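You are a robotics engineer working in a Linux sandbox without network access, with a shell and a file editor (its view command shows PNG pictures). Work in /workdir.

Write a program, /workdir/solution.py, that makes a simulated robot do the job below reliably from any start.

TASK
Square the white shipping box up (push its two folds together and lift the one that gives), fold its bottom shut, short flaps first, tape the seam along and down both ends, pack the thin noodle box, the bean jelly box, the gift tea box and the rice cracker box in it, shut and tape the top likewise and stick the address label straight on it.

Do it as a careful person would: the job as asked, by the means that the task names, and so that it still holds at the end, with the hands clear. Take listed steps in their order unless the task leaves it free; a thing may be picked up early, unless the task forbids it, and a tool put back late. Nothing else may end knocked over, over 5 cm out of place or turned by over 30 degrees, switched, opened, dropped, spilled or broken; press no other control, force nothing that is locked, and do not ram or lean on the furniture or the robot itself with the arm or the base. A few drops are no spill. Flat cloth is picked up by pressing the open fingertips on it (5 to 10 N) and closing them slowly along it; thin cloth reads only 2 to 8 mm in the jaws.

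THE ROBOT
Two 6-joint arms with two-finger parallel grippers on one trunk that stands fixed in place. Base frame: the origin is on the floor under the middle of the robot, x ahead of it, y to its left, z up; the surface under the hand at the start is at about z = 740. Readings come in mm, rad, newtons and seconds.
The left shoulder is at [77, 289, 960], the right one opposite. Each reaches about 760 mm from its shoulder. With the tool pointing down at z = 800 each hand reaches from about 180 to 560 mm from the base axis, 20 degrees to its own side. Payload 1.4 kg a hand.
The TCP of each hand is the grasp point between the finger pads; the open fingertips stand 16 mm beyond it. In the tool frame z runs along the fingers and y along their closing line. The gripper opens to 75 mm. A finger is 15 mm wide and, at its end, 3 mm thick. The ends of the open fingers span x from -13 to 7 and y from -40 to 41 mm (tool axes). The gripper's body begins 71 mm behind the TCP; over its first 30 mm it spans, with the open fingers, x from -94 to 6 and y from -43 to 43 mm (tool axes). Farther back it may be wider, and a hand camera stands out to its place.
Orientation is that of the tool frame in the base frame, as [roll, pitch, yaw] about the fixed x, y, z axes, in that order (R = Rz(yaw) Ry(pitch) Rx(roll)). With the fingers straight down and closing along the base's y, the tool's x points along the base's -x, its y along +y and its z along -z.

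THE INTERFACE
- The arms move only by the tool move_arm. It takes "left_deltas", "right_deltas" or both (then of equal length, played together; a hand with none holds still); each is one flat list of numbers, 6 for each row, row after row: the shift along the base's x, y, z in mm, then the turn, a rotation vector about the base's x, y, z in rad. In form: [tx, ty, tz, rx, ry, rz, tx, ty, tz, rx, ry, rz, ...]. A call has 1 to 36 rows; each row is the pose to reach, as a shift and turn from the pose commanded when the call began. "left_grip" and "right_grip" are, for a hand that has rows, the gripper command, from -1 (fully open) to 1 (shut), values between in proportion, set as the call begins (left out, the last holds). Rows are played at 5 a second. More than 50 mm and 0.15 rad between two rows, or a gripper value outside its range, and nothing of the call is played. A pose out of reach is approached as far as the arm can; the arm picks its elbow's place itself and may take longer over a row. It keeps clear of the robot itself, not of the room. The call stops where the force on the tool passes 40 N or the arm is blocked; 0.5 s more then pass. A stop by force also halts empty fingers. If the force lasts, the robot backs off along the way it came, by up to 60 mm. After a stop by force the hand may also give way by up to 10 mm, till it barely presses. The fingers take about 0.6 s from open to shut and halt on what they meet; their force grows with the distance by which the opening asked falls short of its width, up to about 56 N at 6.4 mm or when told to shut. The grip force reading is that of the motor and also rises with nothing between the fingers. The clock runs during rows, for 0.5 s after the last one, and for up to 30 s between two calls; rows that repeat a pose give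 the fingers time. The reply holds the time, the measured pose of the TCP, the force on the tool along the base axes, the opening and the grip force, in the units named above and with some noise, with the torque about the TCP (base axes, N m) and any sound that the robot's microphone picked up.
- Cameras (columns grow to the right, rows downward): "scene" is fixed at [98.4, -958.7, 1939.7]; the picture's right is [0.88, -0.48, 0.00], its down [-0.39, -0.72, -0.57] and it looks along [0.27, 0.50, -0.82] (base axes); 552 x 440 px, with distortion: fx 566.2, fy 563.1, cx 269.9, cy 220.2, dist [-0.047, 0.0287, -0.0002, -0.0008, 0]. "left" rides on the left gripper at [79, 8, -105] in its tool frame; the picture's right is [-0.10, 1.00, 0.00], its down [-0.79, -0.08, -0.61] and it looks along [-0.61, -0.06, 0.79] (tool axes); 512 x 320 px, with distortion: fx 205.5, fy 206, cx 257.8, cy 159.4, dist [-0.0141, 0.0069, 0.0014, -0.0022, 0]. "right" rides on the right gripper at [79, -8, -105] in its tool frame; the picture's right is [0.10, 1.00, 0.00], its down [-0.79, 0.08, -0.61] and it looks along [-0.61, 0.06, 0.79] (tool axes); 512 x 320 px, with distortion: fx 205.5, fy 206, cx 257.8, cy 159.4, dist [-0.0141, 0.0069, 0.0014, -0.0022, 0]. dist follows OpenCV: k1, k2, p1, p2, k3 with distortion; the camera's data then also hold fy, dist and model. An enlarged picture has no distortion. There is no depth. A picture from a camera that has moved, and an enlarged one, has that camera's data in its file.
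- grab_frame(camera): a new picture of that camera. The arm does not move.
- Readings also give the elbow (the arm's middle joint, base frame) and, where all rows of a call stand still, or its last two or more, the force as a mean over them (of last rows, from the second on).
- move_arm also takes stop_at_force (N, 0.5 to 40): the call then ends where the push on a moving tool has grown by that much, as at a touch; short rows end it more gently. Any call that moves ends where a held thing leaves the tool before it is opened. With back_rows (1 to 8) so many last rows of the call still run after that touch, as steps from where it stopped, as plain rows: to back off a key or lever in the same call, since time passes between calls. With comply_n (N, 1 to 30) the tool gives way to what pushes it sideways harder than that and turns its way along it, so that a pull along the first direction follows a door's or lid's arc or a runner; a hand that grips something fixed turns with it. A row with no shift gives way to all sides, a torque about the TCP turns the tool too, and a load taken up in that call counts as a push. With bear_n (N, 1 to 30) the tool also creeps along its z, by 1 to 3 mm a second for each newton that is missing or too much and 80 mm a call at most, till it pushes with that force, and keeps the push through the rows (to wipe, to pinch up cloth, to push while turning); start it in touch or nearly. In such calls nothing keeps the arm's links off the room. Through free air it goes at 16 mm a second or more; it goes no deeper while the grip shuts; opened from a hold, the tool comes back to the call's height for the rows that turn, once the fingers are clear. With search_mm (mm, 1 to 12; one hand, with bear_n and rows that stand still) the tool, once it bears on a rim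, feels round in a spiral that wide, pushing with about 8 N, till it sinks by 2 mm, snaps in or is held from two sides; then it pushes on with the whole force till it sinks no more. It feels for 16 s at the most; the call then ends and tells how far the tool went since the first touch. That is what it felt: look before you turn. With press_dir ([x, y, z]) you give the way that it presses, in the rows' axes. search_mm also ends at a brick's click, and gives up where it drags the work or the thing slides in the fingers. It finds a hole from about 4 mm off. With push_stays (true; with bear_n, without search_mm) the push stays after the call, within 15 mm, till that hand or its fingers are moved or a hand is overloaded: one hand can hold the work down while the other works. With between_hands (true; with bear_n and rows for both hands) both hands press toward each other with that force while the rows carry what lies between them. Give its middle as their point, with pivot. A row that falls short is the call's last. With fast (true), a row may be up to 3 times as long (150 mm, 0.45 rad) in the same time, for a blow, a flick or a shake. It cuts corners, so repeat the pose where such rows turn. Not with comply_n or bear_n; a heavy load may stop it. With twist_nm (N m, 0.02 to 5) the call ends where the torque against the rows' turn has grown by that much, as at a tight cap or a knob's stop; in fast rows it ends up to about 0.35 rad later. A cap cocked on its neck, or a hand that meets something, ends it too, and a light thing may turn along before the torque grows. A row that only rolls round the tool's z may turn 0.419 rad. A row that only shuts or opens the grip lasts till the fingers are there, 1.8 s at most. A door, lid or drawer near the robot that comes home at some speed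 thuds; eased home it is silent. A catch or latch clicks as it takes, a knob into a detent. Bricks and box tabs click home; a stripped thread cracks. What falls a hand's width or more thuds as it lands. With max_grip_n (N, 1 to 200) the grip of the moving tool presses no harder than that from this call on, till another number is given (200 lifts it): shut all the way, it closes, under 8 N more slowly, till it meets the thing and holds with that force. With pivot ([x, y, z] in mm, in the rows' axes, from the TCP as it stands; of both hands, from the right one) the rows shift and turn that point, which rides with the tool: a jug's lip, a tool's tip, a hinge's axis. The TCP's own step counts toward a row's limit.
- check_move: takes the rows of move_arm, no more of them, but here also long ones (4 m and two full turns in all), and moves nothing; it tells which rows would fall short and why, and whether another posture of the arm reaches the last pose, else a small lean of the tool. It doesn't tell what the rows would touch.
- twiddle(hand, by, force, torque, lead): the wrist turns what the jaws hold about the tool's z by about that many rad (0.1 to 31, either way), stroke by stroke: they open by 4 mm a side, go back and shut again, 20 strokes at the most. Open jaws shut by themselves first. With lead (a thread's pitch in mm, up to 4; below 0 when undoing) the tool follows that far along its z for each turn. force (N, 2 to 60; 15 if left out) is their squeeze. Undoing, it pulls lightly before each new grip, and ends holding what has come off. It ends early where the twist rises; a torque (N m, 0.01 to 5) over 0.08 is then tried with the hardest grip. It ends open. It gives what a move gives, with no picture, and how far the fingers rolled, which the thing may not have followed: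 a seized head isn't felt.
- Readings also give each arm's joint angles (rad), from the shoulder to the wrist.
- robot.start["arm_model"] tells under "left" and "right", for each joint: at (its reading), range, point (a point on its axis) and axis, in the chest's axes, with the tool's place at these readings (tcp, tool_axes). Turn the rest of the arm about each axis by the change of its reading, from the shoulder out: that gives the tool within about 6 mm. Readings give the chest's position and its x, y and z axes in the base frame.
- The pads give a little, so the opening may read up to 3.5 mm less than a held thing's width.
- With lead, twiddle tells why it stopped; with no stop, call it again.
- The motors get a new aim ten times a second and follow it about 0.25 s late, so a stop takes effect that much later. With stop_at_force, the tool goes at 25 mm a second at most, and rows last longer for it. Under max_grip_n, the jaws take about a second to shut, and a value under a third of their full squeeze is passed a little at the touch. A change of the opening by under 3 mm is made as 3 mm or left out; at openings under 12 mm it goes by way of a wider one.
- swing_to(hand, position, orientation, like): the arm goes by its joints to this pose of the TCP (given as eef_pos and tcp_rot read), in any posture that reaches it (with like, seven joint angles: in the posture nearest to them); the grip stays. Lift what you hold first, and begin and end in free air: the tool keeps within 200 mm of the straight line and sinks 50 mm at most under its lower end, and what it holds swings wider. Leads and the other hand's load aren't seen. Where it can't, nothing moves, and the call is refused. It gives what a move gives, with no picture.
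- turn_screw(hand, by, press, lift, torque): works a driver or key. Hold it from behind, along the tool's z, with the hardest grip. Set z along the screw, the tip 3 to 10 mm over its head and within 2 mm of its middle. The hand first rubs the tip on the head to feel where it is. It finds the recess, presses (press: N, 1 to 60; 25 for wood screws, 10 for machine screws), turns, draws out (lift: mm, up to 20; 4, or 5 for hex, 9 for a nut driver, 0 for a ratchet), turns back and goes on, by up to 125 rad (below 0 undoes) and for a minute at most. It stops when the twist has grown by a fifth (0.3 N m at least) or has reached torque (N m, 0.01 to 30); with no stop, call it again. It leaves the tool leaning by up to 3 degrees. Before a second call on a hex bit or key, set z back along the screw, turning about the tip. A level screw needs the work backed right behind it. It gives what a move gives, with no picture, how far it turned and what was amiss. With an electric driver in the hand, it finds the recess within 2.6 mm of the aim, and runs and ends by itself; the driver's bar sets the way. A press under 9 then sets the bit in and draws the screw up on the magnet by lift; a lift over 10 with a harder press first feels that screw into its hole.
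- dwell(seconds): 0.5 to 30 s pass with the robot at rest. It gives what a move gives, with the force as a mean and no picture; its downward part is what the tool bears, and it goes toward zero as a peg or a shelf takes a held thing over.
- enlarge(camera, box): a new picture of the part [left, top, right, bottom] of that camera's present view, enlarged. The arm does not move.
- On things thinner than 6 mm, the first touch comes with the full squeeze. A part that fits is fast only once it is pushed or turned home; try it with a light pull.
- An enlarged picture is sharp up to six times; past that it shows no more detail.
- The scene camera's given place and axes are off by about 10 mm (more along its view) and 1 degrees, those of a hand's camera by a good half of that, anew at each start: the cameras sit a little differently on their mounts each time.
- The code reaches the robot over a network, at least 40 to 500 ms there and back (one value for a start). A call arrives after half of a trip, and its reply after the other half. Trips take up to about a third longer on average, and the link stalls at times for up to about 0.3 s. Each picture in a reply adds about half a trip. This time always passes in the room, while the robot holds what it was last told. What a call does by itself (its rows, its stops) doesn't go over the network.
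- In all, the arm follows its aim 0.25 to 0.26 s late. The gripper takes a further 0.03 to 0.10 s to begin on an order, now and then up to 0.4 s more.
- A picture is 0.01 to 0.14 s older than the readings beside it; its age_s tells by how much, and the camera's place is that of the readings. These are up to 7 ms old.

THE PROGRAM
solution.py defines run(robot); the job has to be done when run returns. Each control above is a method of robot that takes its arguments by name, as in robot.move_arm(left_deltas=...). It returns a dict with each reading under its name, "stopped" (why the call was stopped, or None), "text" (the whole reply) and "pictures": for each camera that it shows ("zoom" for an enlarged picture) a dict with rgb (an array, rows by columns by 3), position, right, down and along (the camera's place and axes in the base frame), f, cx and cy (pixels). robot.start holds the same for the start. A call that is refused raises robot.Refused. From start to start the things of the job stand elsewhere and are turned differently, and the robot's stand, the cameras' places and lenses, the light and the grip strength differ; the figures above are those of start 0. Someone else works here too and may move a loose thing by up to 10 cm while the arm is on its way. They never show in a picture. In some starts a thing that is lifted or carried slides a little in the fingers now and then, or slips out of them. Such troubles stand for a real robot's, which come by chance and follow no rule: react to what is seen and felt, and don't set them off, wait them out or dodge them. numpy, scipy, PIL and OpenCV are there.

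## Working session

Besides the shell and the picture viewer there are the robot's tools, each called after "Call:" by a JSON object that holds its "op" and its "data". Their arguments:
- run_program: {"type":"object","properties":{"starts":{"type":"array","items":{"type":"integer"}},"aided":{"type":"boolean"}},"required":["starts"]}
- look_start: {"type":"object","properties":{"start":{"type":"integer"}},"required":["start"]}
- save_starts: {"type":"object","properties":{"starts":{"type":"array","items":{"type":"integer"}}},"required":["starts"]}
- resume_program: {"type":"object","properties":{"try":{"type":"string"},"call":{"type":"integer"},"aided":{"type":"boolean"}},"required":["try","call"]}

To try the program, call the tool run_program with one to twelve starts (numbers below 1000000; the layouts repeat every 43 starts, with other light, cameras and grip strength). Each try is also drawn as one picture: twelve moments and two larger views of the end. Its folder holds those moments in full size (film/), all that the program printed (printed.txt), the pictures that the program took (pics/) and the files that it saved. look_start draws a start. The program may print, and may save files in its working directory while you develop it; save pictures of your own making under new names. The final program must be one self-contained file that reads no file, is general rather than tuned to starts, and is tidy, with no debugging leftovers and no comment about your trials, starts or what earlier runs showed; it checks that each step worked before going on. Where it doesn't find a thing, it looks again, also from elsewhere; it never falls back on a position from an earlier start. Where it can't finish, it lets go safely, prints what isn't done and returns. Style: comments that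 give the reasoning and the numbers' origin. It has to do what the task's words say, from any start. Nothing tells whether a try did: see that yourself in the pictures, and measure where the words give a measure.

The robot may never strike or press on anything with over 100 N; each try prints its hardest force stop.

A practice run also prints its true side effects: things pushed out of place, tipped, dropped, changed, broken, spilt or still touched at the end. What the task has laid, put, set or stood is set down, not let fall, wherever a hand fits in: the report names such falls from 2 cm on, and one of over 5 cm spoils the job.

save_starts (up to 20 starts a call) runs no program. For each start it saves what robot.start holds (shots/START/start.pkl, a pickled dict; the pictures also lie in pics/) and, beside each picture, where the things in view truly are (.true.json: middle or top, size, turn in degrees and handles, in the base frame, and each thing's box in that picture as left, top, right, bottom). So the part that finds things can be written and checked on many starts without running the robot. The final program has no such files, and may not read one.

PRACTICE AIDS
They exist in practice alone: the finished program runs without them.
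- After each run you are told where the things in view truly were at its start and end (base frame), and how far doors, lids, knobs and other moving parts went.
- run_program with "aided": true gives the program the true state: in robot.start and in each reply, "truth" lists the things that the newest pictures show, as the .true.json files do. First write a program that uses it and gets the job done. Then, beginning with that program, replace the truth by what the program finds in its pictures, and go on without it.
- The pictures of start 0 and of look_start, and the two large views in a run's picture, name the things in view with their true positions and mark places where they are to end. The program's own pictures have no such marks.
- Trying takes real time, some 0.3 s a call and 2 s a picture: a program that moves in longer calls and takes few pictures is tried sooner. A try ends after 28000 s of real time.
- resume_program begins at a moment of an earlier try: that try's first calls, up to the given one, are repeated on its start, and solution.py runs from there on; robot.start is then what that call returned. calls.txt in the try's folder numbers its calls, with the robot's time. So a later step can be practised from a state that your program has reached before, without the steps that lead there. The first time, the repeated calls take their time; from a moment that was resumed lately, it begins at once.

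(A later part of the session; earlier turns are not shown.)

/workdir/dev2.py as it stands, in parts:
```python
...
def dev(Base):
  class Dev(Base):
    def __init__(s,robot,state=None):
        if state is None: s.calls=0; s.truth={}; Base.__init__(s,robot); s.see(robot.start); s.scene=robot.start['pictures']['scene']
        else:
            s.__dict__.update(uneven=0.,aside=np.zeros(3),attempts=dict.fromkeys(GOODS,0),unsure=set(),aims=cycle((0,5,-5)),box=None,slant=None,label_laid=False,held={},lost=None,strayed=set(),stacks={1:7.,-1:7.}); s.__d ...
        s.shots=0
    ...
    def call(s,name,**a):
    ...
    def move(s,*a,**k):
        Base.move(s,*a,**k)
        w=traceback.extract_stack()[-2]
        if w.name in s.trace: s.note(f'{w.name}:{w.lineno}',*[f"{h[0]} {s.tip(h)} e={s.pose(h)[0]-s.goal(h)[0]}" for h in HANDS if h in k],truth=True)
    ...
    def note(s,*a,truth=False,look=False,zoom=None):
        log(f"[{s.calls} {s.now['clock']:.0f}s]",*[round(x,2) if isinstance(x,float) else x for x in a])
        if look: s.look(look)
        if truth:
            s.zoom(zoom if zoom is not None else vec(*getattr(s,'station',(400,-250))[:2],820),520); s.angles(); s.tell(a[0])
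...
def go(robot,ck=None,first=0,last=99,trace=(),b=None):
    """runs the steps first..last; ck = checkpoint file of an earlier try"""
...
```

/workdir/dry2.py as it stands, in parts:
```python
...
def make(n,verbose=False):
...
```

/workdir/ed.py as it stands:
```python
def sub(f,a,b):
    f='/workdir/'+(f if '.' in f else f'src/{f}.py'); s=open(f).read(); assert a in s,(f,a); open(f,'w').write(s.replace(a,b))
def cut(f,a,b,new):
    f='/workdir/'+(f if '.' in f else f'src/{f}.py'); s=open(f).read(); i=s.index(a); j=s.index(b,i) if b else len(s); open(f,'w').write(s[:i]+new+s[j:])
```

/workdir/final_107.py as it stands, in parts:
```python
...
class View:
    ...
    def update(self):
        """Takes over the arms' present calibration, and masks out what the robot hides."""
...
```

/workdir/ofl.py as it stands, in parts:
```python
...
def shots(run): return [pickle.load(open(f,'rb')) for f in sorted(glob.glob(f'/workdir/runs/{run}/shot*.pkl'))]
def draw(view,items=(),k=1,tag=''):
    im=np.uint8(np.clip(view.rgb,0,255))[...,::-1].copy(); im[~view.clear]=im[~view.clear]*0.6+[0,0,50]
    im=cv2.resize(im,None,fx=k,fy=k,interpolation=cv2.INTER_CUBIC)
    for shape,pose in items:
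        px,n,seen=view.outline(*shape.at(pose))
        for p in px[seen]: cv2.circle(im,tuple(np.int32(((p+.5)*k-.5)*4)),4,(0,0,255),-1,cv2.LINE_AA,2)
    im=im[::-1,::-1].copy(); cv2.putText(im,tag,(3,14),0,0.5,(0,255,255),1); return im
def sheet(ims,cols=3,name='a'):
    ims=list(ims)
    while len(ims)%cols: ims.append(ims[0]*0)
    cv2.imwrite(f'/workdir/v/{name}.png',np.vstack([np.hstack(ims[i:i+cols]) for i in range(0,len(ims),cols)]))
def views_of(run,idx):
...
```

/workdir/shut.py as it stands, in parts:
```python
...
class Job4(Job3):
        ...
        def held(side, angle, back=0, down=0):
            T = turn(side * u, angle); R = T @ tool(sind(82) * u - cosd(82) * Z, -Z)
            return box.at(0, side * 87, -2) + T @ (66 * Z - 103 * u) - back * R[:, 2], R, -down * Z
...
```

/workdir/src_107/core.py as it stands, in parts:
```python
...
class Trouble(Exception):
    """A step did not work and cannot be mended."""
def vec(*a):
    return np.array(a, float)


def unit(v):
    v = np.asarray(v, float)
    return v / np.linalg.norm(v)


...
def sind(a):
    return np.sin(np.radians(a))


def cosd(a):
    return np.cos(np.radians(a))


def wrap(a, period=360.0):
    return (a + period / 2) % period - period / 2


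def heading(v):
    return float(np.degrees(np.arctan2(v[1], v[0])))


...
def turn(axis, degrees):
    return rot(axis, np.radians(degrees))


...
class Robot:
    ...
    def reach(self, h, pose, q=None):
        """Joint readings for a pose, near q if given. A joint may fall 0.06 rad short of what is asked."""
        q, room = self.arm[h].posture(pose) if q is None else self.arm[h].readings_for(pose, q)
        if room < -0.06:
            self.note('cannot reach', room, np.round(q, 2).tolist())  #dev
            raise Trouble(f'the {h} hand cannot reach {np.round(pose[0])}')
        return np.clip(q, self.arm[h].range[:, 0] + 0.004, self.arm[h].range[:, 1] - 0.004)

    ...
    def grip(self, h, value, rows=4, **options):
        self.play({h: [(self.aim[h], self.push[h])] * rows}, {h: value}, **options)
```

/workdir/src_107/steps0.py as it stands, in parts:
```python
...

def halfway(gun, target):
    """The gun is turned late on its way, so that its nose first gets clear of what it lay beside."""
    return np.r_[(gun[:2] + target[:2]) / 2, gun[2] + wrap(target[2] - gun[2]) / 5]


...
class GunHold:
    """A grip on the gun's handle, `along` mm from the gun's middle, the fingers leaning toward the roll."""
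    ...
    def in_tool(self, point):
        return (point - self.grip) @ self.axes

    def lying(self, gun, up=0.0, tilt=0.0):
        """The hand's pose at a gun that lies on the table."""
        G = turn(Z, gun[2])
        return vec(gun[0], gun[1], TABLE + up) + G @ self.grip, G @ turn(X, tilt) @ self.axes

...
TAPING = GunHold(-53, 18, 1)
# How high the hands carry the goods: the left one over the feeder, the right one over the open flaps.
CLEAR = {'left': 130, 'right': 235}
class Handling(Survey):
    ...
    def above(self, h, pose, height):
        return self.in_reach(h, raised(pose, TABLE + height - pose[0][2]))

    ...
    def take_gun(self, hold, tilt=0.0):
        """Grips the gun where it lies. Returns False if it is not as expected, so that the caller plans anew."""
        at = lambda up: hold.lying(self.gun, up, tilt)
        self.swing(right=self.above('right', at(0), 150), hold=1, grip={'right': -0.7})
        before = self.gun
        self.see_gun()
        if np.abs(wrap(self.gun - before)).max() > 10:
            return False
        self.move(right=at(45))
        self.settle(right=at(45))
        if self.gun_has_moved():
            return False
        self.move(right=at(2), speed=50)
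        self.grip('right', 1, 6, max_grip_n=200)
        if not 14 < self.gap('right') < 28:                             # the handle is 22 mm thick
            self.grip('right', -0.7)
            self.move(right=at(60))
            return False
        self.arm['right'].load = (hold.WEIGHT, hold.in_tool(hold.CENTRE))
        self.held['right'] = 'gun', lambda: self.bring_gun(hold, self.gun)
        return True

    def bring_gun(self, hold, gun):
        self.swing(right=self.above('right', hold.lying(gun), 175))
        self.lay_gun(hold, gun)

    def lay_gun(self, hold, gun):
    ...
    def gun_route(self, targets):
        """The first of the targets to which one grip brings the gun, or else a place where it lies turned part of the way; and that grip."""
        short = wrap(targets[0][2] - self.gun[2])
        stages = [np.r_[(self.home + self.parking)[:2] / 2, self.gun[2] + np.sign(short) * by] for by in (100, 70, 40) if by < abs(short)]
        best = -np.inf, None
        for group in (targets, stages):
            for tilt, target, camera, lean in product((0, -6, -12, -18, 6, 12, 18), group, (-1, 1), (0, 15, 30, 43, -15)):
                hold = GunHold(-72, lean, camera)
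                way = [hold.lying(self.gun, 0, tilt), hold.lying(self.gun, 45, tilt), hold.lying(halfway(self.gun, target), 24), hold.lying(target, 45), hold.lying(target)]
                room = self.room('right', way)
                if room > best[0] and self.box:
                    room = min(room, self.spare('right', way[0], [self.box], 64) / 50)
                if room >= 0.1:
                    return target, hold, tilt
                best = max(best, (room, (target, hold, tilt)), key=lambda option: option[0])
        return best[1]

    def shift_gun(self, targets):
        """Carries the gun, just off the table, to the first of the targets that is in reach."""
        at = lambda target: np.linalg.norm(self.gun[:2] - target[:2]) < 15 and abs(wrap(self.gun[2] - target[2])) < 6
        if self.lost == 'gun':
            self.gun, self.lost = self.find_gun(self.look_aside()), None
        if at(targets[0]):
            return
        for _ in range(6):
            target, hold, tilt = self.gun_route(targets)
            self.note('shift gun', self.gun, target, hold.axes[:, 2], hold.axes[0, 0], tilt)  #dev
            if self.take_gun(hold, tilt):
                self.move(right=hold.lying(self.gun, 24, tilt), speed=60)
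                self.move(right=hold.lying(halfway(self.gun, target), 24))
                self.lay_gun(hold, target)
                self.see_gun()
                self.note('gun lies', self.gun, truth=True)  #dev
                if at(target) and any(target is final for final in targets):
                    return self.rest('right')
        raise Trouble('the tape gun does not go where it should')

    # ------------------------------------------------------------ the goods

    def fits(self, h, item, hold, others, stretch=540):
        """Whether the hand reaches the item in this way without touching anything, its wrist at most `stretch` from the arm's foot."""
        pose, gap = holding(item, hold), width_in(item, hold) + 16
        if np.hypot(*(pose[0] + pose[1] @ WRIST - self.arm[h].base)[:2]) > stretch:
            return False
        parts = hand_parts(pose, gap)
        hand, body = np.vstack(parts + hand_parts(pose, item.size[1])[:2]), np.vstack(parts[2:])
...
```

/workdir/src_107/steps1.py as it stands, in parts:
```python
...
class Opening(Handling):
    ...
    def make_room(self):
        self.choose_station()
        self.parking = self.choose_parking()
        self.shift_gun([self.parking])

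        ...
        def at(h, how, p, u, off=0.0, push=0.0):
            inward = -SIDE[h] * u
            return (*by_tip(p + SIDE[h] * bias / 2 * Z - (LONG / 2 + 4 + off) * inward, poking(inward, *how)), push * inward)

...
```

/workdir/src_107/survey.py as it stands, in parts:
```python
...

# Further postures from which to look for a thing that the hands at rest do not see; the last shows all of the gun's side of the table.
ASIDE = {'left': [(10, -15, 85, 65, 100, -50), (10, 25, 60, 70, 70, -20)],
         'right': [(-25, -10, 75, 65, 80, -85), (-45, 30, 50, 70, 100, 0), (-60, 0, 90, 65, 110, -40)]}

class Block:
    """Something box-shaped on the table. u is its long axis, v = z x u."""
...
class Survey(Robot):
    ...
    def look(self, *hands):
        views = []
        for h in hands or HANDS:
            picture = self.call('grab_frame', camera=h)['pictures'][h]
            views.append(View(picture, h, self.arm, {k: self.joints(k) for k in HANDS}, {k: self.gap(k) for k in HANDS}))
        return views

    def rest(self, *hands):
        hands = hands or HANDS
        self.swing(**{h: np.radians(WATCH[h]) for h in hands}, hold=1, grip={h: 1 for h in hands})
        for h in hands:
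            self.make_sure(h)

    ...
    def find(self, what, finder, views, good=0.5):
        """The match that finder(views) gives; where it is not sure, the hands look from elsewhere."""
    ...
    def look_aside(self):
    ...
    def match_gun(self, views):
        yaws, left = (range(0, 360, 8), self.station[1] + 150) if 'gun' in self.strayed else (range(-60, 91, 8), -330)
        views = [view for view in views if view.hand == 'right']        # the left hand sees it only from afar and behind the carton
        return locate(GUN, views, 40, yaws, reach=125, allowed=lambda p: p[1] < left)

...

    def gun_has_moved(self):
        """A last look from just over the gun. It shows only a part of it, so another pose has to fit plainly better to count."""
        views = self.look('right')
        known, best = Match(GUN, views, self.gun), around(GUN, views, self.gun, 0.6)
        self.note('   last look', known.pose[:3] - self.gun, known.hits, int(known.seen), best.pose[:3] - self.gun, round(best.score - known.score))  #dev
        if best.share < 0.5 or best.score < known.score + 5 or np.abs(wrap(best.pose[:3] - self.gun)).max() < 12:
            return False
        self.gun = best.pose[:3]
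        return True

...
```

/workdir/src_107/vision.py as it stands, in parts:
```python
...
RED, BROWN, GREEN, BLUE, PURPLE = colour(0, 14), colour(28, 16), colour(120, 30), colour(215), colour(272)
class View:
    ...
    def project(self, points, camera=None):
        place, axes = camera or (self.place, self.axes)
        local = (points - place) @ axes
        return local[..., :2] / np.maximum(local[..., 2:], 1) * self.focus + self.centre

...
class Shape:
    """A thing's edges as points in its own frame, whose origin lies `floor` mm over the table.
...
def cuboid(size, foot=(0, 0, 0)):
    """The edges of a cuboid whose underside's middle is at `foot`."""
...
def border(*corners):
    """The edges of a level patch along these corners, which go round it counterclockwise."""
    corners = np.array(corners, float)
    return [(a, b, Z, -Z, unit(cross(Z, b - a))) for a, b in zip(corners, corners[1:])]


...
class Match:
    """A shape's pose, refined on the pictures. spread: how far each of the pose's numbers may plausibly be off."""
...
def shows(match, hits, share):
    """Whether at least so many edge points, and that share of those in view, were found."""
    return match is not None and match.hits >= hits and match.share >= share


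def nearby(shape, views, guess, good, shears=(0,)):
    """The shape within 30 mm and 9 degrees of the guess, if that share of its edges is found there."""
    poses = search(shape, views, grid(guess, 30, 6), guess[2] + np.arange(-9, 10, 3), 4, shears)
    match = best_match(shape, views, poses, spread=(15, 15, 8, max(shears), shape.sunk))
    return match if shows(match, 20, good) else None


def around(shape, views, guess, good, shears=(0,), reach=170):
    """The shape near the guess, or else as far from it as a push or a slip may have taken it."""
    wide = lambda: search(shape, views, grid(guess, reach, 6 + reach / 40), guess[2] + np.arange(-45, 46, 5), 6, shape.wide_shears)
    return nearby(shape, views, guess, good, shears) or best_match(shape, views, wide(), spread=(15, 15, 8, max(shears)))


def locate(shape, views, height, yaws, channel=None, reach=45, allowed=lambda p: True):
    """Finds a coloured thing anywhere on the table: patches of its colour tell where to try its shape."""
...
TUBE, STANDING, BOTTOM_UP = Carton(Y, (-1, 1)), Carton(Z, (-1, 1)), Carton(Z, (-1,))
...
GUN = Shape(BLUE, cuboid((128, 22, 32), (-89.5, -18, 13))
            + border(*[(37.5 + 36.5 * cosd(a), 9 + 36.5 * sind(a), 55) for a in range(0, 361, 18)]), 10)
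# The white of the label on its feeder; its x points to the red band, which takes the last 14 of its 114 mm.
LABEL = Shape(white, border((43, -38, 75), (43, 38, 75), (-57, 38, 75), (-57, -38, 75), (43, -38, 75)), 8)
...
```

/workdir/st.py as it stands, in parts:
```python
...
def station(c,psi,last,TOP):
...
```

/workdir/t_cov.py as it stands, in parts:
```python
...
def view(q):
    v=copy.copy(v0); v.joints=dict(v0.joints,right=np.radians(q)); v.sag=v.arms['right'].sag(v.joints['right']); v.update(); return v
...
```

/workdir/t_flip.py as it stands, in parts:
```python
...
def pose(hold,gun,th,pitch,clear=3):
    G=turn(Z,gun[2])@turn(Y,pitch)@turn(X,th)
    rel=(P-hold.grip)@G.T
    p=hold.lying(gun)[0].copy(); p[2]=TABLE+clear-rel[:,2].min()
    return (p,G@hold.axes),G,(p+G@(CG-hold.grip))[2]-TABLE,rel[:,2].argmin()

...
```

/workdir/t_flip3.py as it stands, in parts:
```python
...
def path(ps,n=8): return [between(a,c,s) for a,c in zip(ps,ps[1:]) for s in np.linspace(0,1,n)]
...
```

```bash
cd /workdir && cat ed.py && grep -n "find_gun\|see_gun\|match_gun\|GUN\b" src/*.py dry2.py mc.py | grep -v "^src/vision" && cat dry2.py | head -120
```

```text
def sub(f,a,b):
    f='/workdir/'+(f if '.' in f else f'src/{f}.py'); s=open(f).read(); assert a in s,(f,a); open(f,'w').write(s.replace(a,b))
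def cut(f,a,b,new):
    f='/workdir/'+(f if '.' in f else f'src/{f}.py'); s=open(f).read(); i=s.index(a); j=s.index(b,i) if b else len(s); open(f,'w').write(s[:i]+new+s[j:])
src/steps0.py:194:        self.see_gun()
src/steps0.py:247:            self.gun, self.lost = self.find_gun(self.look_aside()), None
src/steps0.py:257:                self.see_gun()
src/survey.py:105:        self.gun = self.home = self.find_gun(views)
src/survey.py:133:    def match_gun(self, views):
src/survey.py:136:        return locate(GUN, views, 40, yaws, reach=125, allowed=lambda p: p[1] < left)
src/survey.py:138:    def find_gun(self, views):
src/survey.py:139:        return self.find('the tape gun', self.match_gun, views).pose[:3]
src/survey.py:141:    def see_gun(self):
src/survey.py:144:        match = nearby(GUN, views, self.gun, 0.55) or self.match_gun(views)
src/survey.py:154:        known, best = Match(GUN, views, self.gun), around(GUN, views, self.gun, 0.6)
dry2.py:73:    C.see_gun=lambda s:None; C.find_label=lambda s,v,near=None:near; C.find_item=lambda s,n,v,near:s.goods[n]; C.check_goods=lambda *a:None; C.follow=lambda *a:True; C.gun_has_moved=lambda *a:False
"""dry run with perfectly following arms on the truth of the saved starts; finders return what was expected"""
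import warnings; warnings.simplefilter('ignore')
import sys,os,traceback,json,glob; sys.path.insert(0,'/workdir'); os.chdir('/tmp')
from dev2 import *
import dev2
dev2._log[0]=sys.stdout
def things(n):
    T={}
    for f in glob.glob(f'/workdir/shots/{n}/pics/*.true.json'):
        for t in json.load(open(f))['things']: T[t['name'].replace('white shipping ','')]=t
    return T
GUNS={0:(460,-657,2),4:(537,-591,20),7:(519,-696,27),9:(531,-660,-3),11:(445,-567,-1),14:(526,-670,1)}
EDGES={0:252,4:291,7:270,9:258,11:153,14:300}
class R0:
    Refused=KeyError
    def __init__(s,n): s.start=pickle.load(open(f'/workdir/shots/{n}/start.pkl','rb'))
def make(n,verbose=False):
    seed,n=n,n%43
    b=dev(Job)(R0(n)); seen={}; b.tight=seen; b.time=0; T=things(n); C=type(b)
    if 'box' in T: b.flat=vec(*T['box']['centre'][:2],T['box']['yaw'])
    else:
        k=[k for k in ('box back wall','box left wall','box right wall') if k in T][0]; t=T[k]; u=unit(cross(Z,vec(*t['axis'])*[1,1,0])); u*=-np.sign(u[1])
        b.flat=vec(*(vec(*t['centre'])-{'box back wall':170,'box left wall':-35,'box right wall':205}[k]*u)[:2],heading(u))
    b.goods={k:Block((*T[k]['centre'][:2],T[k]['yaw']),GOODS[k][0]) for k in GOODS}; t=T['address label']; b.label=vec(*t['centre'][:2],t['yaw']+90)
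    low=min(x.outline()[:,0].min() for x in b.obstacles()+[flat_block(b.flat)])
    b.edge=EDGES.get(n,min(low-25,300)); b.gun=vec(*GUNS.get(n,(*(flat_block(b.flat).at(0)[:2]*[0,1]+[b.edge+240,-360]),10)))
    for f in sorted(glob.glob('/workdir/runs/08[01]*/s0.ck')+glob.glob('/workdir/runs/102*/s0.ck'))+['/tmp/s26.ck']:
        if (int(f.split('_start')[1].split('/')[0])%43 if '_start' in f else 26)==n:
            d=pickle.load(open(f,'rb')); b.flat,b.edge,b.gun,b.label,b.goods=(d[k] for k in ('flat','edge','gun','label','goods'))
    if os.environ.get('TURN'): B=flat_block(b.flat); b.flat=part_of(B.pose+[0,0,float(os.environ['TURN'])],(-85,0),(0,0,0)).pose
    if seed>=43:        # a made-up layout: this one, shifted as a whole, with a little scatter
        rng=np.random.default_rng(seed); d=vec(rng.uniform(144,322)-b.edge,rng.uniform(-315,-150 if seed%2 else -60)-b.flat[1],0)
        d[1]=max(d[1],-75-b.label[1]); d[0]=min(d[0],700-b.label[0],555-b.flat[0])
        b.edge+=d[0]; b.flat=b.flat+d; b.gun=b.gun+d; b.label=b.label+d; b.goods={k:Block(v.pose+d,v.size) for k,v in b.goods.items()}
        for k,v in list(b.goods.items()):
            new=Block(v.pose+[*rng.normal(0,25,2),rng.normal(0,25)],v.size)
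            if apart([new],b.obstacles(k)+[flat_block(b.flat)])>20 and new.outline()[:,0].min()>b.edge+15: b.goods[k]=new
    b.home=b.gun; b.free_to=flat_block(b.flat).outline()[:,0].max()
    def play(s,tracks,grip=None,**o):
        s.time+=max(len(t) for t in tracks.values())/5+0.9
        st=[f for f in traceback.extract_stack() if 'steps' in f.filename or 'survey' in f.filename]; w=f'{st[-1].name}:{st[-1].lineno}'; names=[f.name for f in st]
        for h,t in tracks.items():
            s.aim[h],s.push[h]=t[-1]; q=np.zeros(7); q[Arm.JOINTS]=t[-1][0]; s.now[h+'_joint angles']=q
            if grip and h in grip: s.now[h+'_finger_gap']=max(37.5*(1-grip[h]),0 if not o else 21 if 'take_gun' in names else s.goods[s.current].size[1] if 'take' in names else 3)
            r=s.arm[h].range; Q=np.array([x[0] for x in t]); room=np.minimum(Q-r[:,0],r[:,1]-Q).min(0)
            def rec(k,d): seen[f'{w} {h[0]} {k}']=min(seen.get(f'{w} {h[0]} {k}',99),round(float(d),2 if k[0]=='j' else None))
            if names[-1]=='rest' and len(st)>1: w=f'{st[-2].name}:{st[-2].lineno}r'
            if room.min()<0.02: rec('j%d'%(room.argmin()+1),room.min())
            if not s.collide: continue
            O={k.split()[1]:v for k,v in s.goods.items() if not(k==s.current and {'take','put','hand_on','put_in','draw_near','bring'}&set(names))}
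            if 'take_label' not in names: O['feeder']=part_of(s.label,(27,0),(118,120,76)); O['overhang']=part_of(s.label,(-45,0),(26,76,76))
            if not any('gun' in k for k in names) and not s.arm['right'].load[0]: O.update({f'gun{i}':x for i,x in enumerate(gun_blocks(s.gun))})
            if s.box and (sys._getframe(1).f_code.co_name=='swing' or {'hand_on','draw_near','take','take_gun','lay_gun'}&set(names)) and not(names[-1]=='rest' and {'turn_by','tumble'}&set(names)): O['box']=s.box
            for q in Q[::2]:
                parts=s.arm[h].parts(q,s.gap(h)); B=np.vstack(parts[:7])
                for k,o_ in O.items():
                    d=(o_.distance(B[:,:3])-B[:,3]).min()
                    if d<3: rec(k,d)
                P=np.vstack(parts[2:7]); d=(P[:,2]-P[:,3]).min()-TABLE
                if d<6: rec('table',d)
                d=(np.maximum.reduce([B[:,0]-170,B[:,2]-890,np.abs(B[:,1])-440])-B[:,3]).min()
                if d<3: rec('plate',d)
        if s.collide:
            for k in list(range(0,max(len(t) for t in tracks.values()),2))+[999]:
                P={h:s.arm[h].parts(tracks[h][min(k,len(tracks[h])-1)][0] if h in tracks else s.aim[h],s.gap(h)) for h in HANDS}
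                far=lambda A,B:(np.linalg.norm(A[:,None,:3]-B[:,:3],axis=2)-A[:,3:]-B[:,3]).min()
                d=far(np.vstack(P['left'])[::3],np.vstack(P['right'])[::3])
                if d<0: rec('arm',d)
                d=min(far(np.vstack(P[a][5:]),np.vstack(P[b][3:4]+P[b][5:])) for a,b in (HANDS,HANDS[::-1]))
                if d<60: rec('ARM',d)
    C.play=play; C.look=lambda s,*a:[]; C.save=lambda *a:None; b.current=None; b.collide=True
    C.note=lambda s,*a,**k:verbose and print('  ',*a)
    C.see_gun=lambda s:None; C.find_label=lambda s,v,near=None:near; C.find_item=lambda s,n,v,near:s.goods[n]; C.check_goods=lambda *a:None; C.follow=lambda *a:True; C.gun_has_moved=lambda *a:False
    C.find_flat=lambda s,*a:s.flat; C.find=lambda s,*a:s.box; C.follow_box=lambda *a:1
    import steps3,types
    steps3.search=lambda *a:0; steps3.best_match=lambda *a,**k:types.SimpleNamespace(pose=np.r_[b.box.at(50,42)[:2],b.box.yaw],hits=30,seen=30)
    t0=C.tumble
    def tu(s,*a): t0(s,*a); s.state={TUBE:STANDING,BOTTOM_UP:LYING,LYING:OPEN}[s.state]
    C.tumble=tu; b.state=TUBE; b.strips=0
    def tp(s): s.strips+=1; return [(0,0,0,0),(1,1,0,0),(0,0,1,1),(1,1,1,1)][(s.strips-1)%4]
    C.taped=tp; C.lid_is_flat=lambda *a:True
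    def fb(s,*states):
        if s.state not in states: s.state=states[0]
        state=s.state; s.box=Block(s.box.pose,state.size); s.shear=0
        if state is TUBE and not hasattr(s,'again'): s.shear=15; s.again=1
        if state is STANDING and not hasattr(s,'once'): s.box=Block(s.box.pose+[65,0,3],state.size); s.once=1
        return state
    C.find_box=fb
    d0,n0=C.drag,C.next_move
    def drag(s,g,**w):
        d0(s,g,**w); sh={h:(x[4][0]-x[3][0])[:2] for h,x in w.items()}; s.plan+=str(len(w))
        if len(w)==2:
            p0={h:(x[3][0]+TIP*x[3][1][:,2])[:2] for h,x in w.items()}; p={h:p0[h]+sh[h] for h in w}; yaw=s.flat[2]+wrap(heading(p['right']-p['left'])-heading(p0['right']-p0['left']))
            s.flat=np.r_[(p['right']+p['left'])/2-85*turn(Z,yaw)[:2,0],yaw]
        elif 'right' in w: s.flat=s.flat+[*sh['right'],0]
        else: i=s.goods[s.current]; s.goods[s.current]=Block(i.pose+[*sh['left'],0],i.size)
    def nm(s): r=n0(s); s.current=r[1]; s.plan+=r[0].__name__[0]+r[1].split()[1][0]+' '; return r
    c0=C.clearing
    def cl(s,*a):
        r=c0(s,*a)
        if r: s.current=r[0]; s.plan+='C'+r[0].split()[1][0]+' '
        return r
    C.clearing=cl
    b.plan=''; C.drag,C.next_move=drag,nm; b.rest(); b.time=0
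    return b
def go(b,which=None):
    for k,(name,step) in enumerate(b.steps()):
        if k and (which is None or k in which):
            try: step()
            except Trouble as e: return f'{name}: {e} '+' '.join(f'{f.name}:{f.lineno}' for f in traceback.extract_tb(e.__traceback__) if 'steps' in f.filename)
    return 'ok'
if __name__=='__main__':
    for n in [int(a) for a in sys.argv[1:] if a!='v'] or range(20):
        b=make(n,'v' in sys.argv); t=time.time(); r=go(b,os.environ.get('UPTO') and range(int(os.environ['UPTO'])+1))
        print(n,r,round(b.time),b.station,getattr(b,'parking',''),b.plan,'; '.join(f'{k} {v}' for k,v in b.tight.items()),f'({time.time()-t:.0f}s)',flush=True)
```

```bash
cd /workdir && python3 - <<'E'
from ed import *
sub('vision',"""# The white of the label on its feeder;""","""# The gun turned over about its handle: that now lies 7 mm lower, and the side plate hides all but a segment of the hub.
OVERTURNED = Shape(BLUE, cuboid((110, 22, 32), (-98.5, -18, 6))
                   + border(*[(37.5 + 36.5 * cosd(a), -45 + 36.5 * sind(a), 51) for a in (*range(210, 331, 15), 210)]), 8)
# The white of the label on its feeder;""")
sub('survey',"the last shows all of the gun's side of the table.","the last two show the gun's side of the table.")
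sub('survey',"(-60, 0, 90, 65, 110, -40)]}","(-60, 0, 90, 65, 110, -40), (-40, 20, 80, 65, 110, -40)]}")
sub('survey',"        self.gun = self.home = self.find_gun(views)\n","        self.find_gun(views)\n        self.home = self.gun\n")
cut('survey',"    def match_gun(self","    def gun_has_moved",'''    def match_gun(self, views, near=None):
        shapes, yaws, left = (((GUN, OVERTURNED), range(0, 360, 8), self.station[1] + 150) if 'gun' in self.strayed
                              else ((GUN,), range(-60, 91, 8), -330))
        views = [view for view in views if view.hand == 'right']        # the left hand sees it only from afar and behind the carton
        matches = [] if near is None else [nearby(shape, views, near, 0.55) for shape in shapes]
        if not any(matches):
            matches = [locate(shape, views, 40, yaws, reach=125, allowed=lambda p: p[1] < left) for shape in shapes]
        return max(filter(None, matches), key=lambda match: match.score, default=None)

    def find_gun(self, views):
        match = self.find('the tape gun', self.match_gun, views)
        self.gun, self.gun_lies = match.pose[:3], match.shape

    def see_gun(self):
        """Looks at the gun from over it, and returns whether it lies as expected.

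        The left hand may be holding the flaps, so a search has to wait till it has let go."""
        match = self.match_gun(self.look('right'), self.gun)
        self.note('   find the tape gun', match and (match.pose[:4], match.shape is GUN, match.hits, int(match.seen), round(match.score)))  #dev
        if not shows(match, 20, 0.5):
            self.lost = 'gun'
            raise Trouble('the tape gun is not where it was')
        as_expected = match.shape is self.gun_lies and np.abs(wrap(match.pose[:3] - self.gun)).max() <= 10
        self.gun, self.gun_lies = match.pose[:3], match.shape
        return as_expected

''')
sub('survey',"Match(GUN, views, self.gun), around(GUN, views, self.gun, 0.6)","Match(self.gun_lies, views, self.gun), around(self.gun_lies, views, self.gun, 0.6)")
sub('steps0',"""        before = self.gun
        self.see_gun()
        if np.abs(wrap(self.gun - before)).max() > 10:
""","""        if not self.see_gun():
""")
sub('steps0',"        self.move(right=at(2), speed=50)\n","        self.move(right=at(2 if self.gun_lies is GUN else -4), speed=50)\n")
cut('steps0',"    def shift_gun(self","    # ------------------------------------------------------------ the goods",'''    def carry_gun(self, targets):
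        """Carries the gun, just off the table, toward the first of the targets that is in reach. Returns the target it has reached."""
        target, hold, tilt = self.gun_route(targets)
        self.note('shift gun', self.gun, target, hold.axes[:, 2], hold.axes[0, 0], tilt)  #dev
        if self.take_gun(hold, tilt):
            self.move(right=hold.lying(self.gun, 24, tilt), speed=60)
            self.move(right=hold.lying(halfway(self.gun, target), 24))
            self.lay_gun(hold, target)
            self.see_gun()
            self.note('gun lies', self.gun, truth=True)  #dev
        return any(target is final for final in targets) and gun_is_at(self.gun, target)

    def turn_gun_back(self):
        """The wrist cannot roll an overturned gun back, so the gun hangs in a light grip while the hand swings to its other side."""
        foot, place = self.arm['right'].base[:2], self.parking[:2] + [50, 0]    # its weight stays on the table either way round
        bearing = heading(place - foot)
        before, after = np.r_[place, bearing - 60], np.r_[place, bearing + 60]
        taking, laying = GunHold(-105, 38, -1), GunHold(-105, 38, 1)            # held so near its end, the handle passes the palm
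        high = lambda lean: GunHold(1.5 * lean, lean, 1).lying(np.r_[foot + 465 * unit(place - foot), bearing + 90], 260, -20)
        if (gun_is_at(self.gun, before) or self.carry_gun([before])) and self.gun_lies is OVERTURNED and self.take_gun(taking):
            self.move(right=self.above('right', taking.lying(self.gun), 170), speed=80)
            self.move(right=high(55), spin=0.4)
            self.grip('right', 1, 6, max_grip_n=10)                             # bears its weight, but lets it pivot
            self.move(right=[high(lean) for lean in range(35, -66, -20)], spin=0.3)
            self.grip('right', 1, max_grip_n=200)
            self.hold_gun(laying, after)
            self.move(right=self.above('right', laying.lying(after), 170), spin=0.4)
            self.lay_gun(laying, after)
            self.see_gun()
            self.note('gun turned', self.gun, truth=True)  #dev

    def shift_gun(self, targets):
        """Brings the gun, right side up, to the first of the targets that is in reach."""
        if self.lost == 'gun':
            self.find_gun(self.look_aside())
            self.lost = None
        if self.gun_lies is GUN and gun_is_at(self.gun, targets[0]):
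            return
        for _ in range(9):
            if self.gun_lies is OVERTURNED:
                self.turn_gun_back()
            elif self.carry_gun(targets) and self.gun_lies is GUN:
                return self.rest('right')
        raise Trouble('the tape gun does not go where it should')

''')
sub('steps0',"Returns the target it has reached.","Returns whether it is there.")
sub('steps0',"""        self.arm['right'].load = (hold.WEIGHT, hold.in_tool(hold.CENTRE))
        self.held['right'] = 'gun', lambda: self.bring_gun(hold, self.gun)
        return True
""","""        self.hold_gun(hold, self.gun)
        return True

    def hold_gun(self, hold, place):
        \"\"\"Notes that the right hand has the gun, and where to lay it down in case of trouble.\"\"\"
        self.arm['right'].load = (hold.WEIGHT, hold.in_tool(hold.CENTRE))
        self.held['right'] = 'gun', lambda: self.bring_gun(hold, place)
""")
sub('steps0',"def halfway(gun, target):","""def gun_is_at(gun, target):
    return np.linalg.norm(gun[:2] - target[:2]) < 15 and abs(wrap(gun[2] - target[2])) < 6


def halfway(gun, target):""")
sub('dev2.py',"s.robot=robot; s.stacks","s.robot=robot; s.gun_lies=GUN; s.stacks")
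sub('dry2.py',"C.see_gun=lambda s:None;","""b.gun_lies=GUN
    def sg(s):
        if sys._getframe(1).f_code.co_name=='turn_gun_back': s.gun_lies=GUN
        return True
    C.see_gun=sg;""")
E
cat > t_flip4.py <<'E'
from dry2 import *
rng=np.random.default_rng(int(sys.argv[1]))
for n in rng.permutation(43)[:14]:
    b=make(int(n)); b.collide=False; b.make_room(); b.collide=True; b.tight.clear(); b.time=0
    b.box=Block(b.station,BOTTOM_UP.size); b.gun=g=vec(rng.uniform(max(b.edge+30,300),500),b.station[1]-rng.uniform(290,480),rng.uniform(-180,180)); b.gun_lies=OVERTURNED
    t=time.time()
    try: b.shift_gun([b.parking]); r='ok'
    except Trouble as e: r=f'{e} '+' '.join(f'{f.name}:{f.lineno}' for f in traceback.extract_tb(e.__traceback__) if 'steps' in f.filename)
    print(n,r,round(b.time),g,b.parking,'; '.join(f'{k} {v}' for k,v in b.tight.items()),f'({time.time()-t:.0f}s)',flush=True)
E
(python3 t_flip4.py 1 > /tmp/f1 & python3 t_flip4.py 2 > /tmp/f2; wait; cat /tmp/f1 /tmp/f2)
```

```text
19 the right hand cannot reach [ 516. -652.  833.] shift_gun:289 turn_gun_back:268 carry_gun:253 take_gun:199 4 [ 456.9 -641.5  150.2] [ 312.6 -690.1    6. ]  (1s)
16 ok 87 [ 339.6 -625.4  -14.6] [ 319.  -703.7    6. ]  (0s)
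28 ok 109 [ 312.5 -646.9  126.9] [ 312.6 -690.     6. ]  (1s)
9 ok 92 [ 418.6 -604.4  122.4] [ 297.7 -716.3    3. ] carry_gun:255 r j3 0.0 (1s)
23 ok 128 [ 401.9 -622.1   91.1] [ 312.7 -690.1    6. ] carry_gun:255 r j3 0.0 (2s)
25 ok 112 [ 329.6 -680.7   66. ] [ 312.3 -690.     6. ]  (1s)
22 ok 128 [ 457.4 -561.4  108.9] [ 312.6 -690.1    6. ] carry_gun:255 r j3 0.01 (2s)
33 ok 109 [ 338.3 -580.5  127.9] [ 275.4 -728.4    0. ]  (1s)
3 ok 86 [ 472.3 -691.5  -10.1] [ 312.5 -690.1    6. ]  (0s)
29 ok 88 [ 354.8 -526.3   52.5] [ 312.3 -690.1    6. ]  (0s)
20 ok 86 [ 444.  -693.8  -78.5] [ 291.6 -702.7    3. ]  (0s)
0 ok 110 [ 343.  -656.5  109.8] [ 291.8 -702.9    3. ]  (1s)
15 ok 87 [ 492.7 -553.6   -6.4] [ 312.5 -690.2    6. ]  (0s)
7 ok 87 [ 478.9 -645.3   32.2] [ 303.5 -730.2    3. ]  (1s)
24 ok 89 [ 438.8 -585.4 -142.4] [ 248.4 -724.7   -3. ]  (0s)
23 ok 112 [ 340.4 -693.    64.7] [ 312.7 -690.1    6. ]  (1s)
34 ok 87 [ 474.4 -647.4  -33.6] [ 319.  -703.6    6. ]  (0s)
7 the right hand cannot reach [ 453. -710.  833.] shift_gun:289 turn_gun_back:268 carry_gun:253 take_gun:199 4 [ 403.3 -677.8  130.4] [ 303.5 -730.2    3. ]  (1s)
5 ok 88 [ 387.6 -714.5   40.9] [ 297.8 -716.5    3. ]  (1s)
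39 ok 130 [ 465.9 -619.6   69.3] [ 312.6 -690.     6. ]  (2s)
28 ok 86 [ 367.8 -624.3 -102.2] [ 312.6 -690.     6. ]  (0s)
6 ok 130 [ 320.1 -532.3   72.7] [ 312.4 -689.9    6. ]  (1s)
3 the right hand cannot reach [ 434. -737.  833.] shift_gun:289 turn_gun_back:268 carry_gun:253 take_gun:199 4 [ 391.3 -695.6  120.7] [ 312.5 -690.1    6. ]  (1s)
9 ok 87 [ 377.  -740.    33.1] [ 297.7 -716.3    3. ]  (1s)
27 ok 87 [ 453.2 -642.4 -109.4] [ 303.4 -730.1    3. ]  (0s)
12 ok 87 [ 334.4 -559.4   37.4] [ 312.5 -690.     6. ]  (0s)
32 ok 109 [ 322.5 -598.8  119.9] [ 257.1 -753.3   -3. ]  (1s)
4 ok 87 [ 338.8 -660.6   -4.1] [ 309.2 -744.2    3. ]  (0s)
```

```bash
cd /workdir && python3 - <<'E'
from ed import *
sub('steps0',"""            for tilt, target, camera, lean in product((0, -6, -12, -18, 6, 12, 18), group, (-1, 1), (0, 15, 30, 43, -15)):
                hold = GunHold(-72, lean, camera)
""","""            for tilt, target, hold in product((0, -6, -12, -18, 6, 12, 18), group, CARRYING):
""")
sub('steps0',"# How high the hands carry the goods","""# The grips for moving it about; leaning further back, the hand would touch the roll.
CARRYING = [GunHold(-72, lean, camera) for camera, back in ((-1, (-9,)), (1, (-15, -33))) for lean in (0, 15, 30, 43, *back)]
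# How high the hands carry the goods""")
E
(python3 t_flip4.py 1 > /tmp/f1 & python3 t_flip4.py 2 > /tmp/f2; wait; cat /tmp/f1 /tmp/f2 | grep -v "ok.*\]  (")
python3 - <<'E'
import re,glob,collections
c=collections.Counter()
for f in glob.glob('/workdir/runs/0[89]*/log.txt')+glob.glob('/workdir/runs/10*/log.txt'):
    for l in open(f):
        if 'shift gun' in l: c[re.sub(r'\s+',' ',l.split(']',3)[3]).strip()]+=1
print(c.most_common())
E
```

```text
[('[ 0. 0. -1.] -1.0 0', 100), ('[ 0.3 0. -1. ] -0.97 0', 21), ('[ 0.5 0. -0.9] -0.87 0', 20), ('[ 0.7 0. -0.7] -0.73 0', 12), ('[ 0.7 0. -0.7] -0.73 -18', 3), ('[ 0.7 0. -0.7] -0.73 -12', 3), ('[ 0.7 0. -0.7] -0.73 -6', 2), ('[ 0.5 0. -0.9] 0.87 -18', 1), ('[ 0. 0. -1.] 1.0 0', 1)]
```

```bash
cd /workdir; cat > solution.py <<'E'
import sys; sys.path.insert(0,'/workdir')
from dev2 import *
def run(robot):
    b=dev(Job)(robot,'/workdir/runs/108_start337/p.ck')
    b.now.update(robot.start); b.call('dwell',seconds=0.5)
    b.box=Block(b.station,BOTTOM_UP.size); b.lost='gun'
    go(robot,None,6,6,b=b)
E
```

```text
(no output)
```

Call:
{"op": "resume_program", "data": {"try": "107_start337", "call": 283, "aided": true}}

```text
start 337: the program ran to its end; ended at 938 s after 93 calls; force stops 0; side effects: none; picture: runs/109_start337/film.png
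truly, at the start (base frame, mm): white shipping box middle [390.0, -215.0, 742.0], turned -90.0 degrees; thin noodle box middle [458.0, 152.0, 754.0], turned -36.0 degrees; white shipping box inside top [345.0, -215.0, 828.0], turned -90.0 degrees; bean jelly box middle [335.0, -30.0, 755.0], turned 2.0 degrees; gift tea box middle [320.0, 48.0, 760.0], turned -2.0 degrees; rice cracker box middle [315.0, 130.0, 760.0], turned 1.0 degrees; address label middle [525.0, 0.0, 815.0], turned -90.0 degrees; white shipping box left wall middle [390.0, -180.0, 749.0], turned to 2.0 degrees (shut 90.0, open 0.0); white shipping box left bottom flap middle [300.0, -180.0, 749.0], turned to 0.0 degrees (shut 90.0, open 0.0); white shipping box front bottom flap middle [296.0, -215.0, 742.0], turned to 0.0 degrees (shut 90.0, open 0.0); white shipping box left top flap middle [480.0, -180.0, 749.0], turned to 0.0 degrees (shut 90.0, open 0.0); white shipping box front top flap middle [484.0, -215.0, 742.0], turned to 0.0 degrees (shut 90.0, open 0.0); white shipping box back wall middle [390.0, -385.0, 752.0], turned to 178.0 degrees (shut 90.0, open 0.0); white shipping box back bottom flap middle [296.0, -385.0, 752.0], turned to 0.0 degrees (shut 90.0, open 0.0); white shipping box back top flap middle [484.0, -385.0, 752.0], turned to 0.0 degrees (shut 90.0, open 0.0); white shipping box right wall middle [390.0, -420.0, 745.0], turned to 2.0 degrees (shut 90.0, open 0.0)
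truly, at the end (base frame, mm): white shipping box middle [492.0, -259.0, 876.0], turned 98.0 degrees; thin noodle box middle [458.0, 152.0, 754.0], turned -36.0 degrees; white shipping box inside top [406.0, -271.0, 921.0], turned 98.0 degrees; bean jelly box middle [335.0, -30.0, 755.0], turned 2.0 degrees; gift tea box middle [320.0, 48.0, 760.0], turned -2.0 degrees; rice cracker box middle [315.0, 130.0, 760.0], turned 1.0 degrees; address label middle [525.0, 0.0, 815.0], turned -90.0 degrees; white shipping box left wall middle [423.0, -389.0, 876.0], turned to 88.1 degrees (shut 90.0, open 0.0); white shipping box left bottom flap middle [418.0, -346.0, 923.0], turned to 90.0 degrees (shut 90.0, open 0.0); blue tape gun middle [433.0, -613.0, 767.0], turned 117.0 degrees; white shipping box back bottom flap middle [362.0, -272.0, 927.0], turned to 90.3 degrees (shut 90.0, open 0.0); white shipping box left top flap middle [423.0, -389.0, 787.0], turned to 0.0 degrees (shut 90.0, open 0.0); white shipping box back wall middle [319.0, -278.0, 876.0], turned to 91.9 degrees (shut 90.0, open 0.0); white shipping box front bottom flap middle [449.0, -265.0, 927.0], turned to 90.2 degrees (shut 90.0, open 0.0); white shipping box back top flap middle [320.0, -278.0, 783.0], turned to 1.0 degrees (shut 90.0, open 0.0); white shipping box right bottom flap middle [393.0, -191.0, 923.0], turned to 90.0 degrees (shut 90.0, open 0.0)
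truly, parts that move: white shipping box left wall turns from 90 (shut) to 0 (open) degrees: 2 at the start, 2 to 135 on the way, 88.1 at the end; white shipping box left bottom flap turns from 90 (shut) to 0 (open) degrees: 0 at the start, 0 to 107.4 on the way, 90 at the end; white shipping box front bottom flap turns from 90 (shut) to 0 (open) degrees: 0 at the start, -0.4 to 90.3 on the way, 90.2 at the end; white shipping box left top flap turns from 90 (shut) to 0 (open) degrees: 0 at the start, 0 to 0 on the way, 0 at the end; white shipping box front top flap turns from 90 (shut) to 0 (open) degrees: 0 at the start, -0.3 to 1.1 on the way, 0.2 at the end; white shipping box back wall turns from 90 (shut) to 0 (open) degrees: 178 at the start, 45 to 178 on the way, 91.9 at the end; white shipping box back bottom flap turns from 90 (shut) to 0 (open) degrees: 0 at the start, -1 to 90.3 on the way, 90.3 at the end; white shipping box back top flap turns from 90 (shut) to 0 (open) degrees: 0 at the start, 0 to 2.4 on the way, 1 at the end
Trouble with taping the bottom: the tape gun is not where it was
Trouble with taping the bottom: the tape gun is not where it was
Trouble with taping the bottom: the tape gun is not where it was
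Trouble with taping the bottom: the tape gun is not where it was
```

```bash
cd /workdir && cp final_107.py solution.py; grep -v "ang " runs/109_start337/log.txt | cut -c1-170
```

```text
== 6 taping the bottom
[73 701s]    find the tape gun (array([ 369.7, -638.2,  114.4,    0. ]), 51, 98, 20)
[73 701s] shift gun [ 369.7 -638.2  114.4] [ 325.5 -707.1  214.4] [-0.3 -0.  -1. ] 0.97 0
[75 734s]    find the tape gun (array([ 396.1, -663.6,  116.3,    0. ]), False, 21, 48, 7)
FAILED Trouble('the tape gun is not where it was') attempt:312 <lambda>:298 tape:309 shift_gun:290 turn_gun_back:269 carry_gun:254 take_gun:199 see_gun:155
[75 734s] end
[96 764s]    find the tape gun (array([ 369.7, -638.8,  114.7,    0. ]), 53, 97, 22)
[96 764s] shift gun [ 369.7 -638.8  114.7] [ 325.5 -707.1  214.7] [-0.3 -0.  -1. ] 0.97 0
[98 798s]    find the tape gun (array([ 398.3, -663.3,  116.3,    0. ]), False, 22, 48, 8)
FAILED Trouble('the tape gun is not where it was') attempt:312 <lambda>:298 tape:309 shift_gun:290 turn_gun_back:269 carry_gun:254 take_gun:199 see_gun:155
[98 798s] end
[119 828s]    find the tape gun (array([ 368.8, -638.7,  114.9,    0. ]), 45, 68, 23)
[119 828s] shift gun [ 368.8 -638.7  114.9] [ 325.5 -707.1  214.9] [-0.3 -0.  -1. ] 0.97 0
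[121 862s]    find the tape gun (array([ 395.7, -664.3,  116.4,    0. ]), False, 21, 48, 6)
FAILED Trouble('the tape gun is not where it was') attempt:312 <lambda>:298 tape:309 shift_gun:290 turn_gun_back:269 carry_gun:254 take_gun:199 see_gun:155
[121 862s] end
[142 894s]    find the tape gun (array([ 369.7, -638.5,  114.5,    0. ]), 55, 98, 24)
[142 894s] shift gun [ 369.7 -638.5  114.5] [ 325.5 -707.1  214.5] [-0.3 -0.  -1. ] 0.97 0
[144 928s]    find the tape gun (array([ 397.4, -663. ,  116.3,    0. ]), False, 22, 48, 8)
FAILED Trouble('the tape gun is not where it was') attempt:312 <lambda>:298 tape:309 shift_gun:290 turn_gun_back:269 carry_gun:254 take_gun:199 see_gun:155
[144 928s] end
GAVE UP
```

```bash
cd /workdir && cp runs/108_start337/p.ck runs/109_start337/ && cat > t_ov.py <<'E'
from ofl import *
run='109_start337'; P=shots(run)
idx=[i for i,p in enumerate(P) if p['cam']=='right' and p['call']<76][-4:]
V=views_of(run,idx); print([P[i]['call'] for i in idx], P[idx[-1]]['truth']['blue tape gun'])
sheet([draw(v,[(OVERTURNED,(396.1,-663.6,116.3))],1.6) for v in V],2)
for sh in GUN,OVERTURNED:
    m=locate(sh,V[:3],40,range(0,360,8),reach=125); print(m.pose,m.hits,m.seen,m.score)
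E
python3 t_ov.py
```

```text
[68, 70, 72, 75] {'name': 'blue tape gun', 'centre': [433.0, -613.0, 767.0], 'size': [307.0, 125.0, 58.0], 'yaw': 117.0, 'tilt': 176, 'foot_top_z': [727.0, 808.0], 'handles': [[460.0, -703.0, 761.0]]}
[ 364.  -634.8  115.4    0.     0.     0.     0. ] 32 96 2.2363922119140653
[ 370.5 -639.2  114.3    0.     0.     0.     0. ] 51 98 19.952729797363283
```

View /workdir/v/a.png

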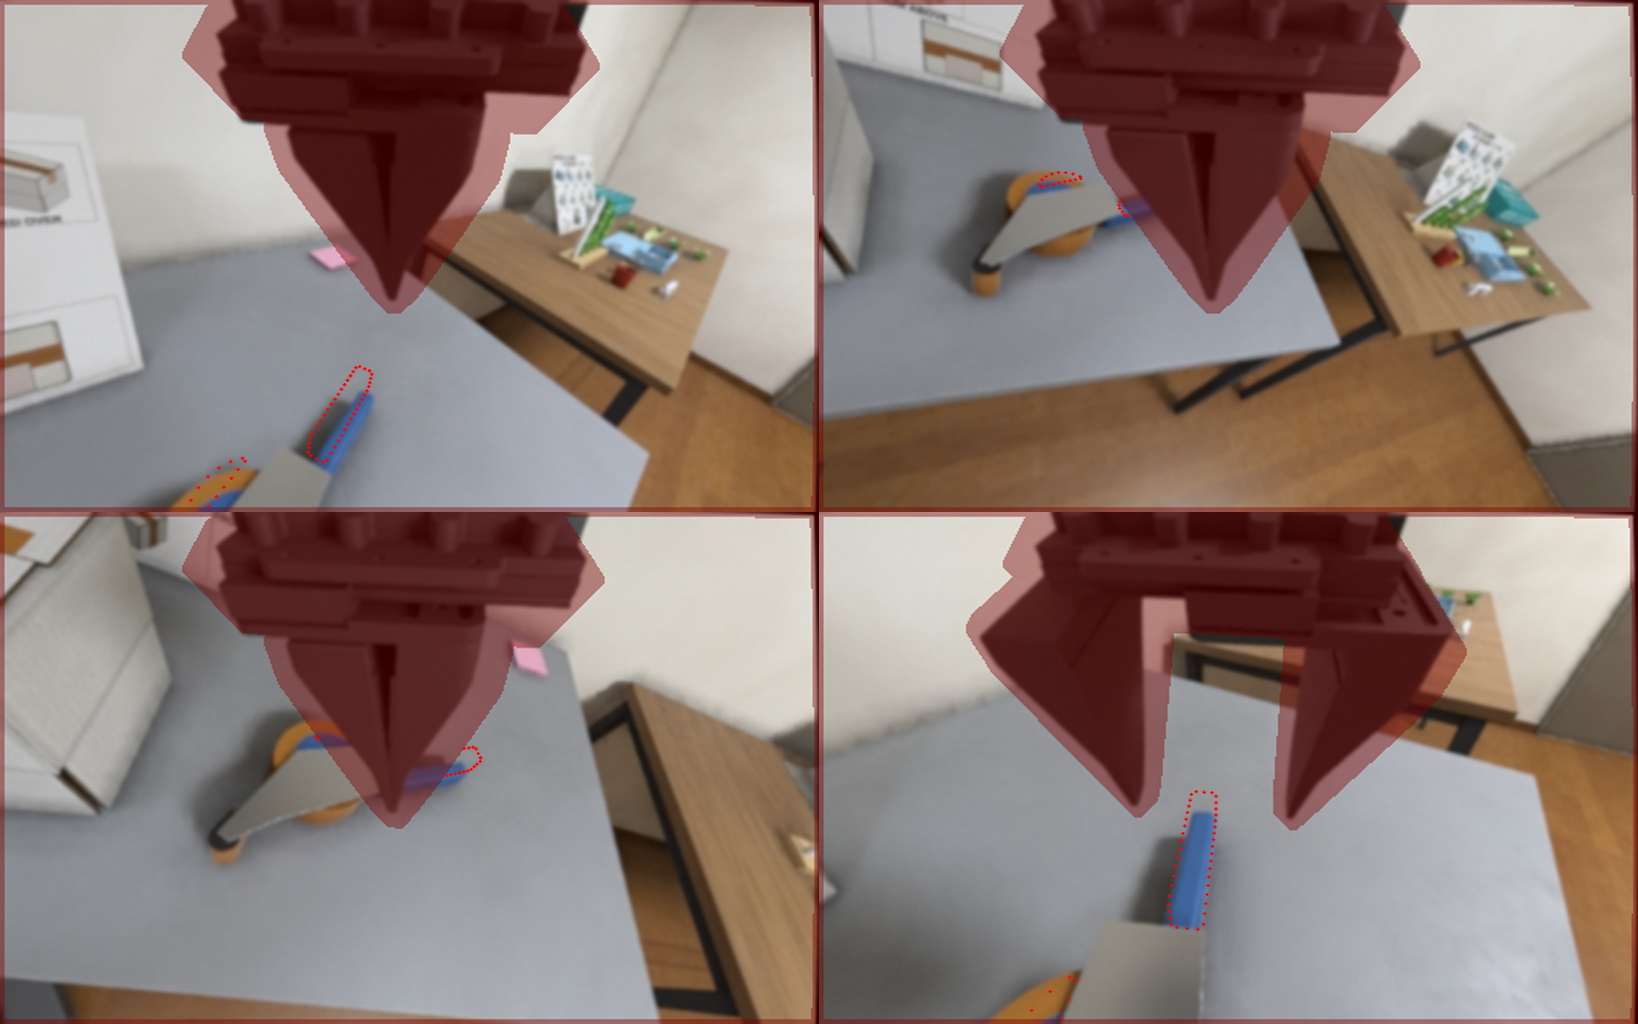

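```bash
cd /workdir && cat > t_ov.py <<'E'
from ofl import *
run='109_start337'; P=shots(run)
idx=[i for i,p in enumerate(P) if p['cam']=='right' and p['call']<76][-4:]
V=views_of(run,idx)
P=shots('108_start337'); W=views_of('108_start337',[i for i,p in enumerate(P) if p['cam']=='right' and p['call']==114])
ims=[]
for v,g in [(v,(370,-639,114.5)) for v in V]+[(W[0],(328,-709,3.3))]:
    im=draw(v,[(OVERTURNED,g)],3); c=v.project(vec(g[0],g[1],770)+turn(Z,g[2])@vec(-50,-30,0)); x,y=int(np.clip((512-c[0])*3,250,1286)),int(np.clip((320-c[1])*3,250,710))
    ims.append(im[y-250:y+250,x-250:x+250]); m=Match(OVERTURNED,[v],g); print(m.pose[:3],m.hits,m.seen)
sheet(ims,3)
E
python3 t_ov.py
```

```text
[ 367.5 -640.2  115.4] 28 45
[ 373.7 -647.2  116. ] 19 28
[ 370.5 -637.7  115.1] 15 21
[ 371.7 -643.3  114. ] 1 42
[ 326.9 -710.7    2.9] 45 58
```

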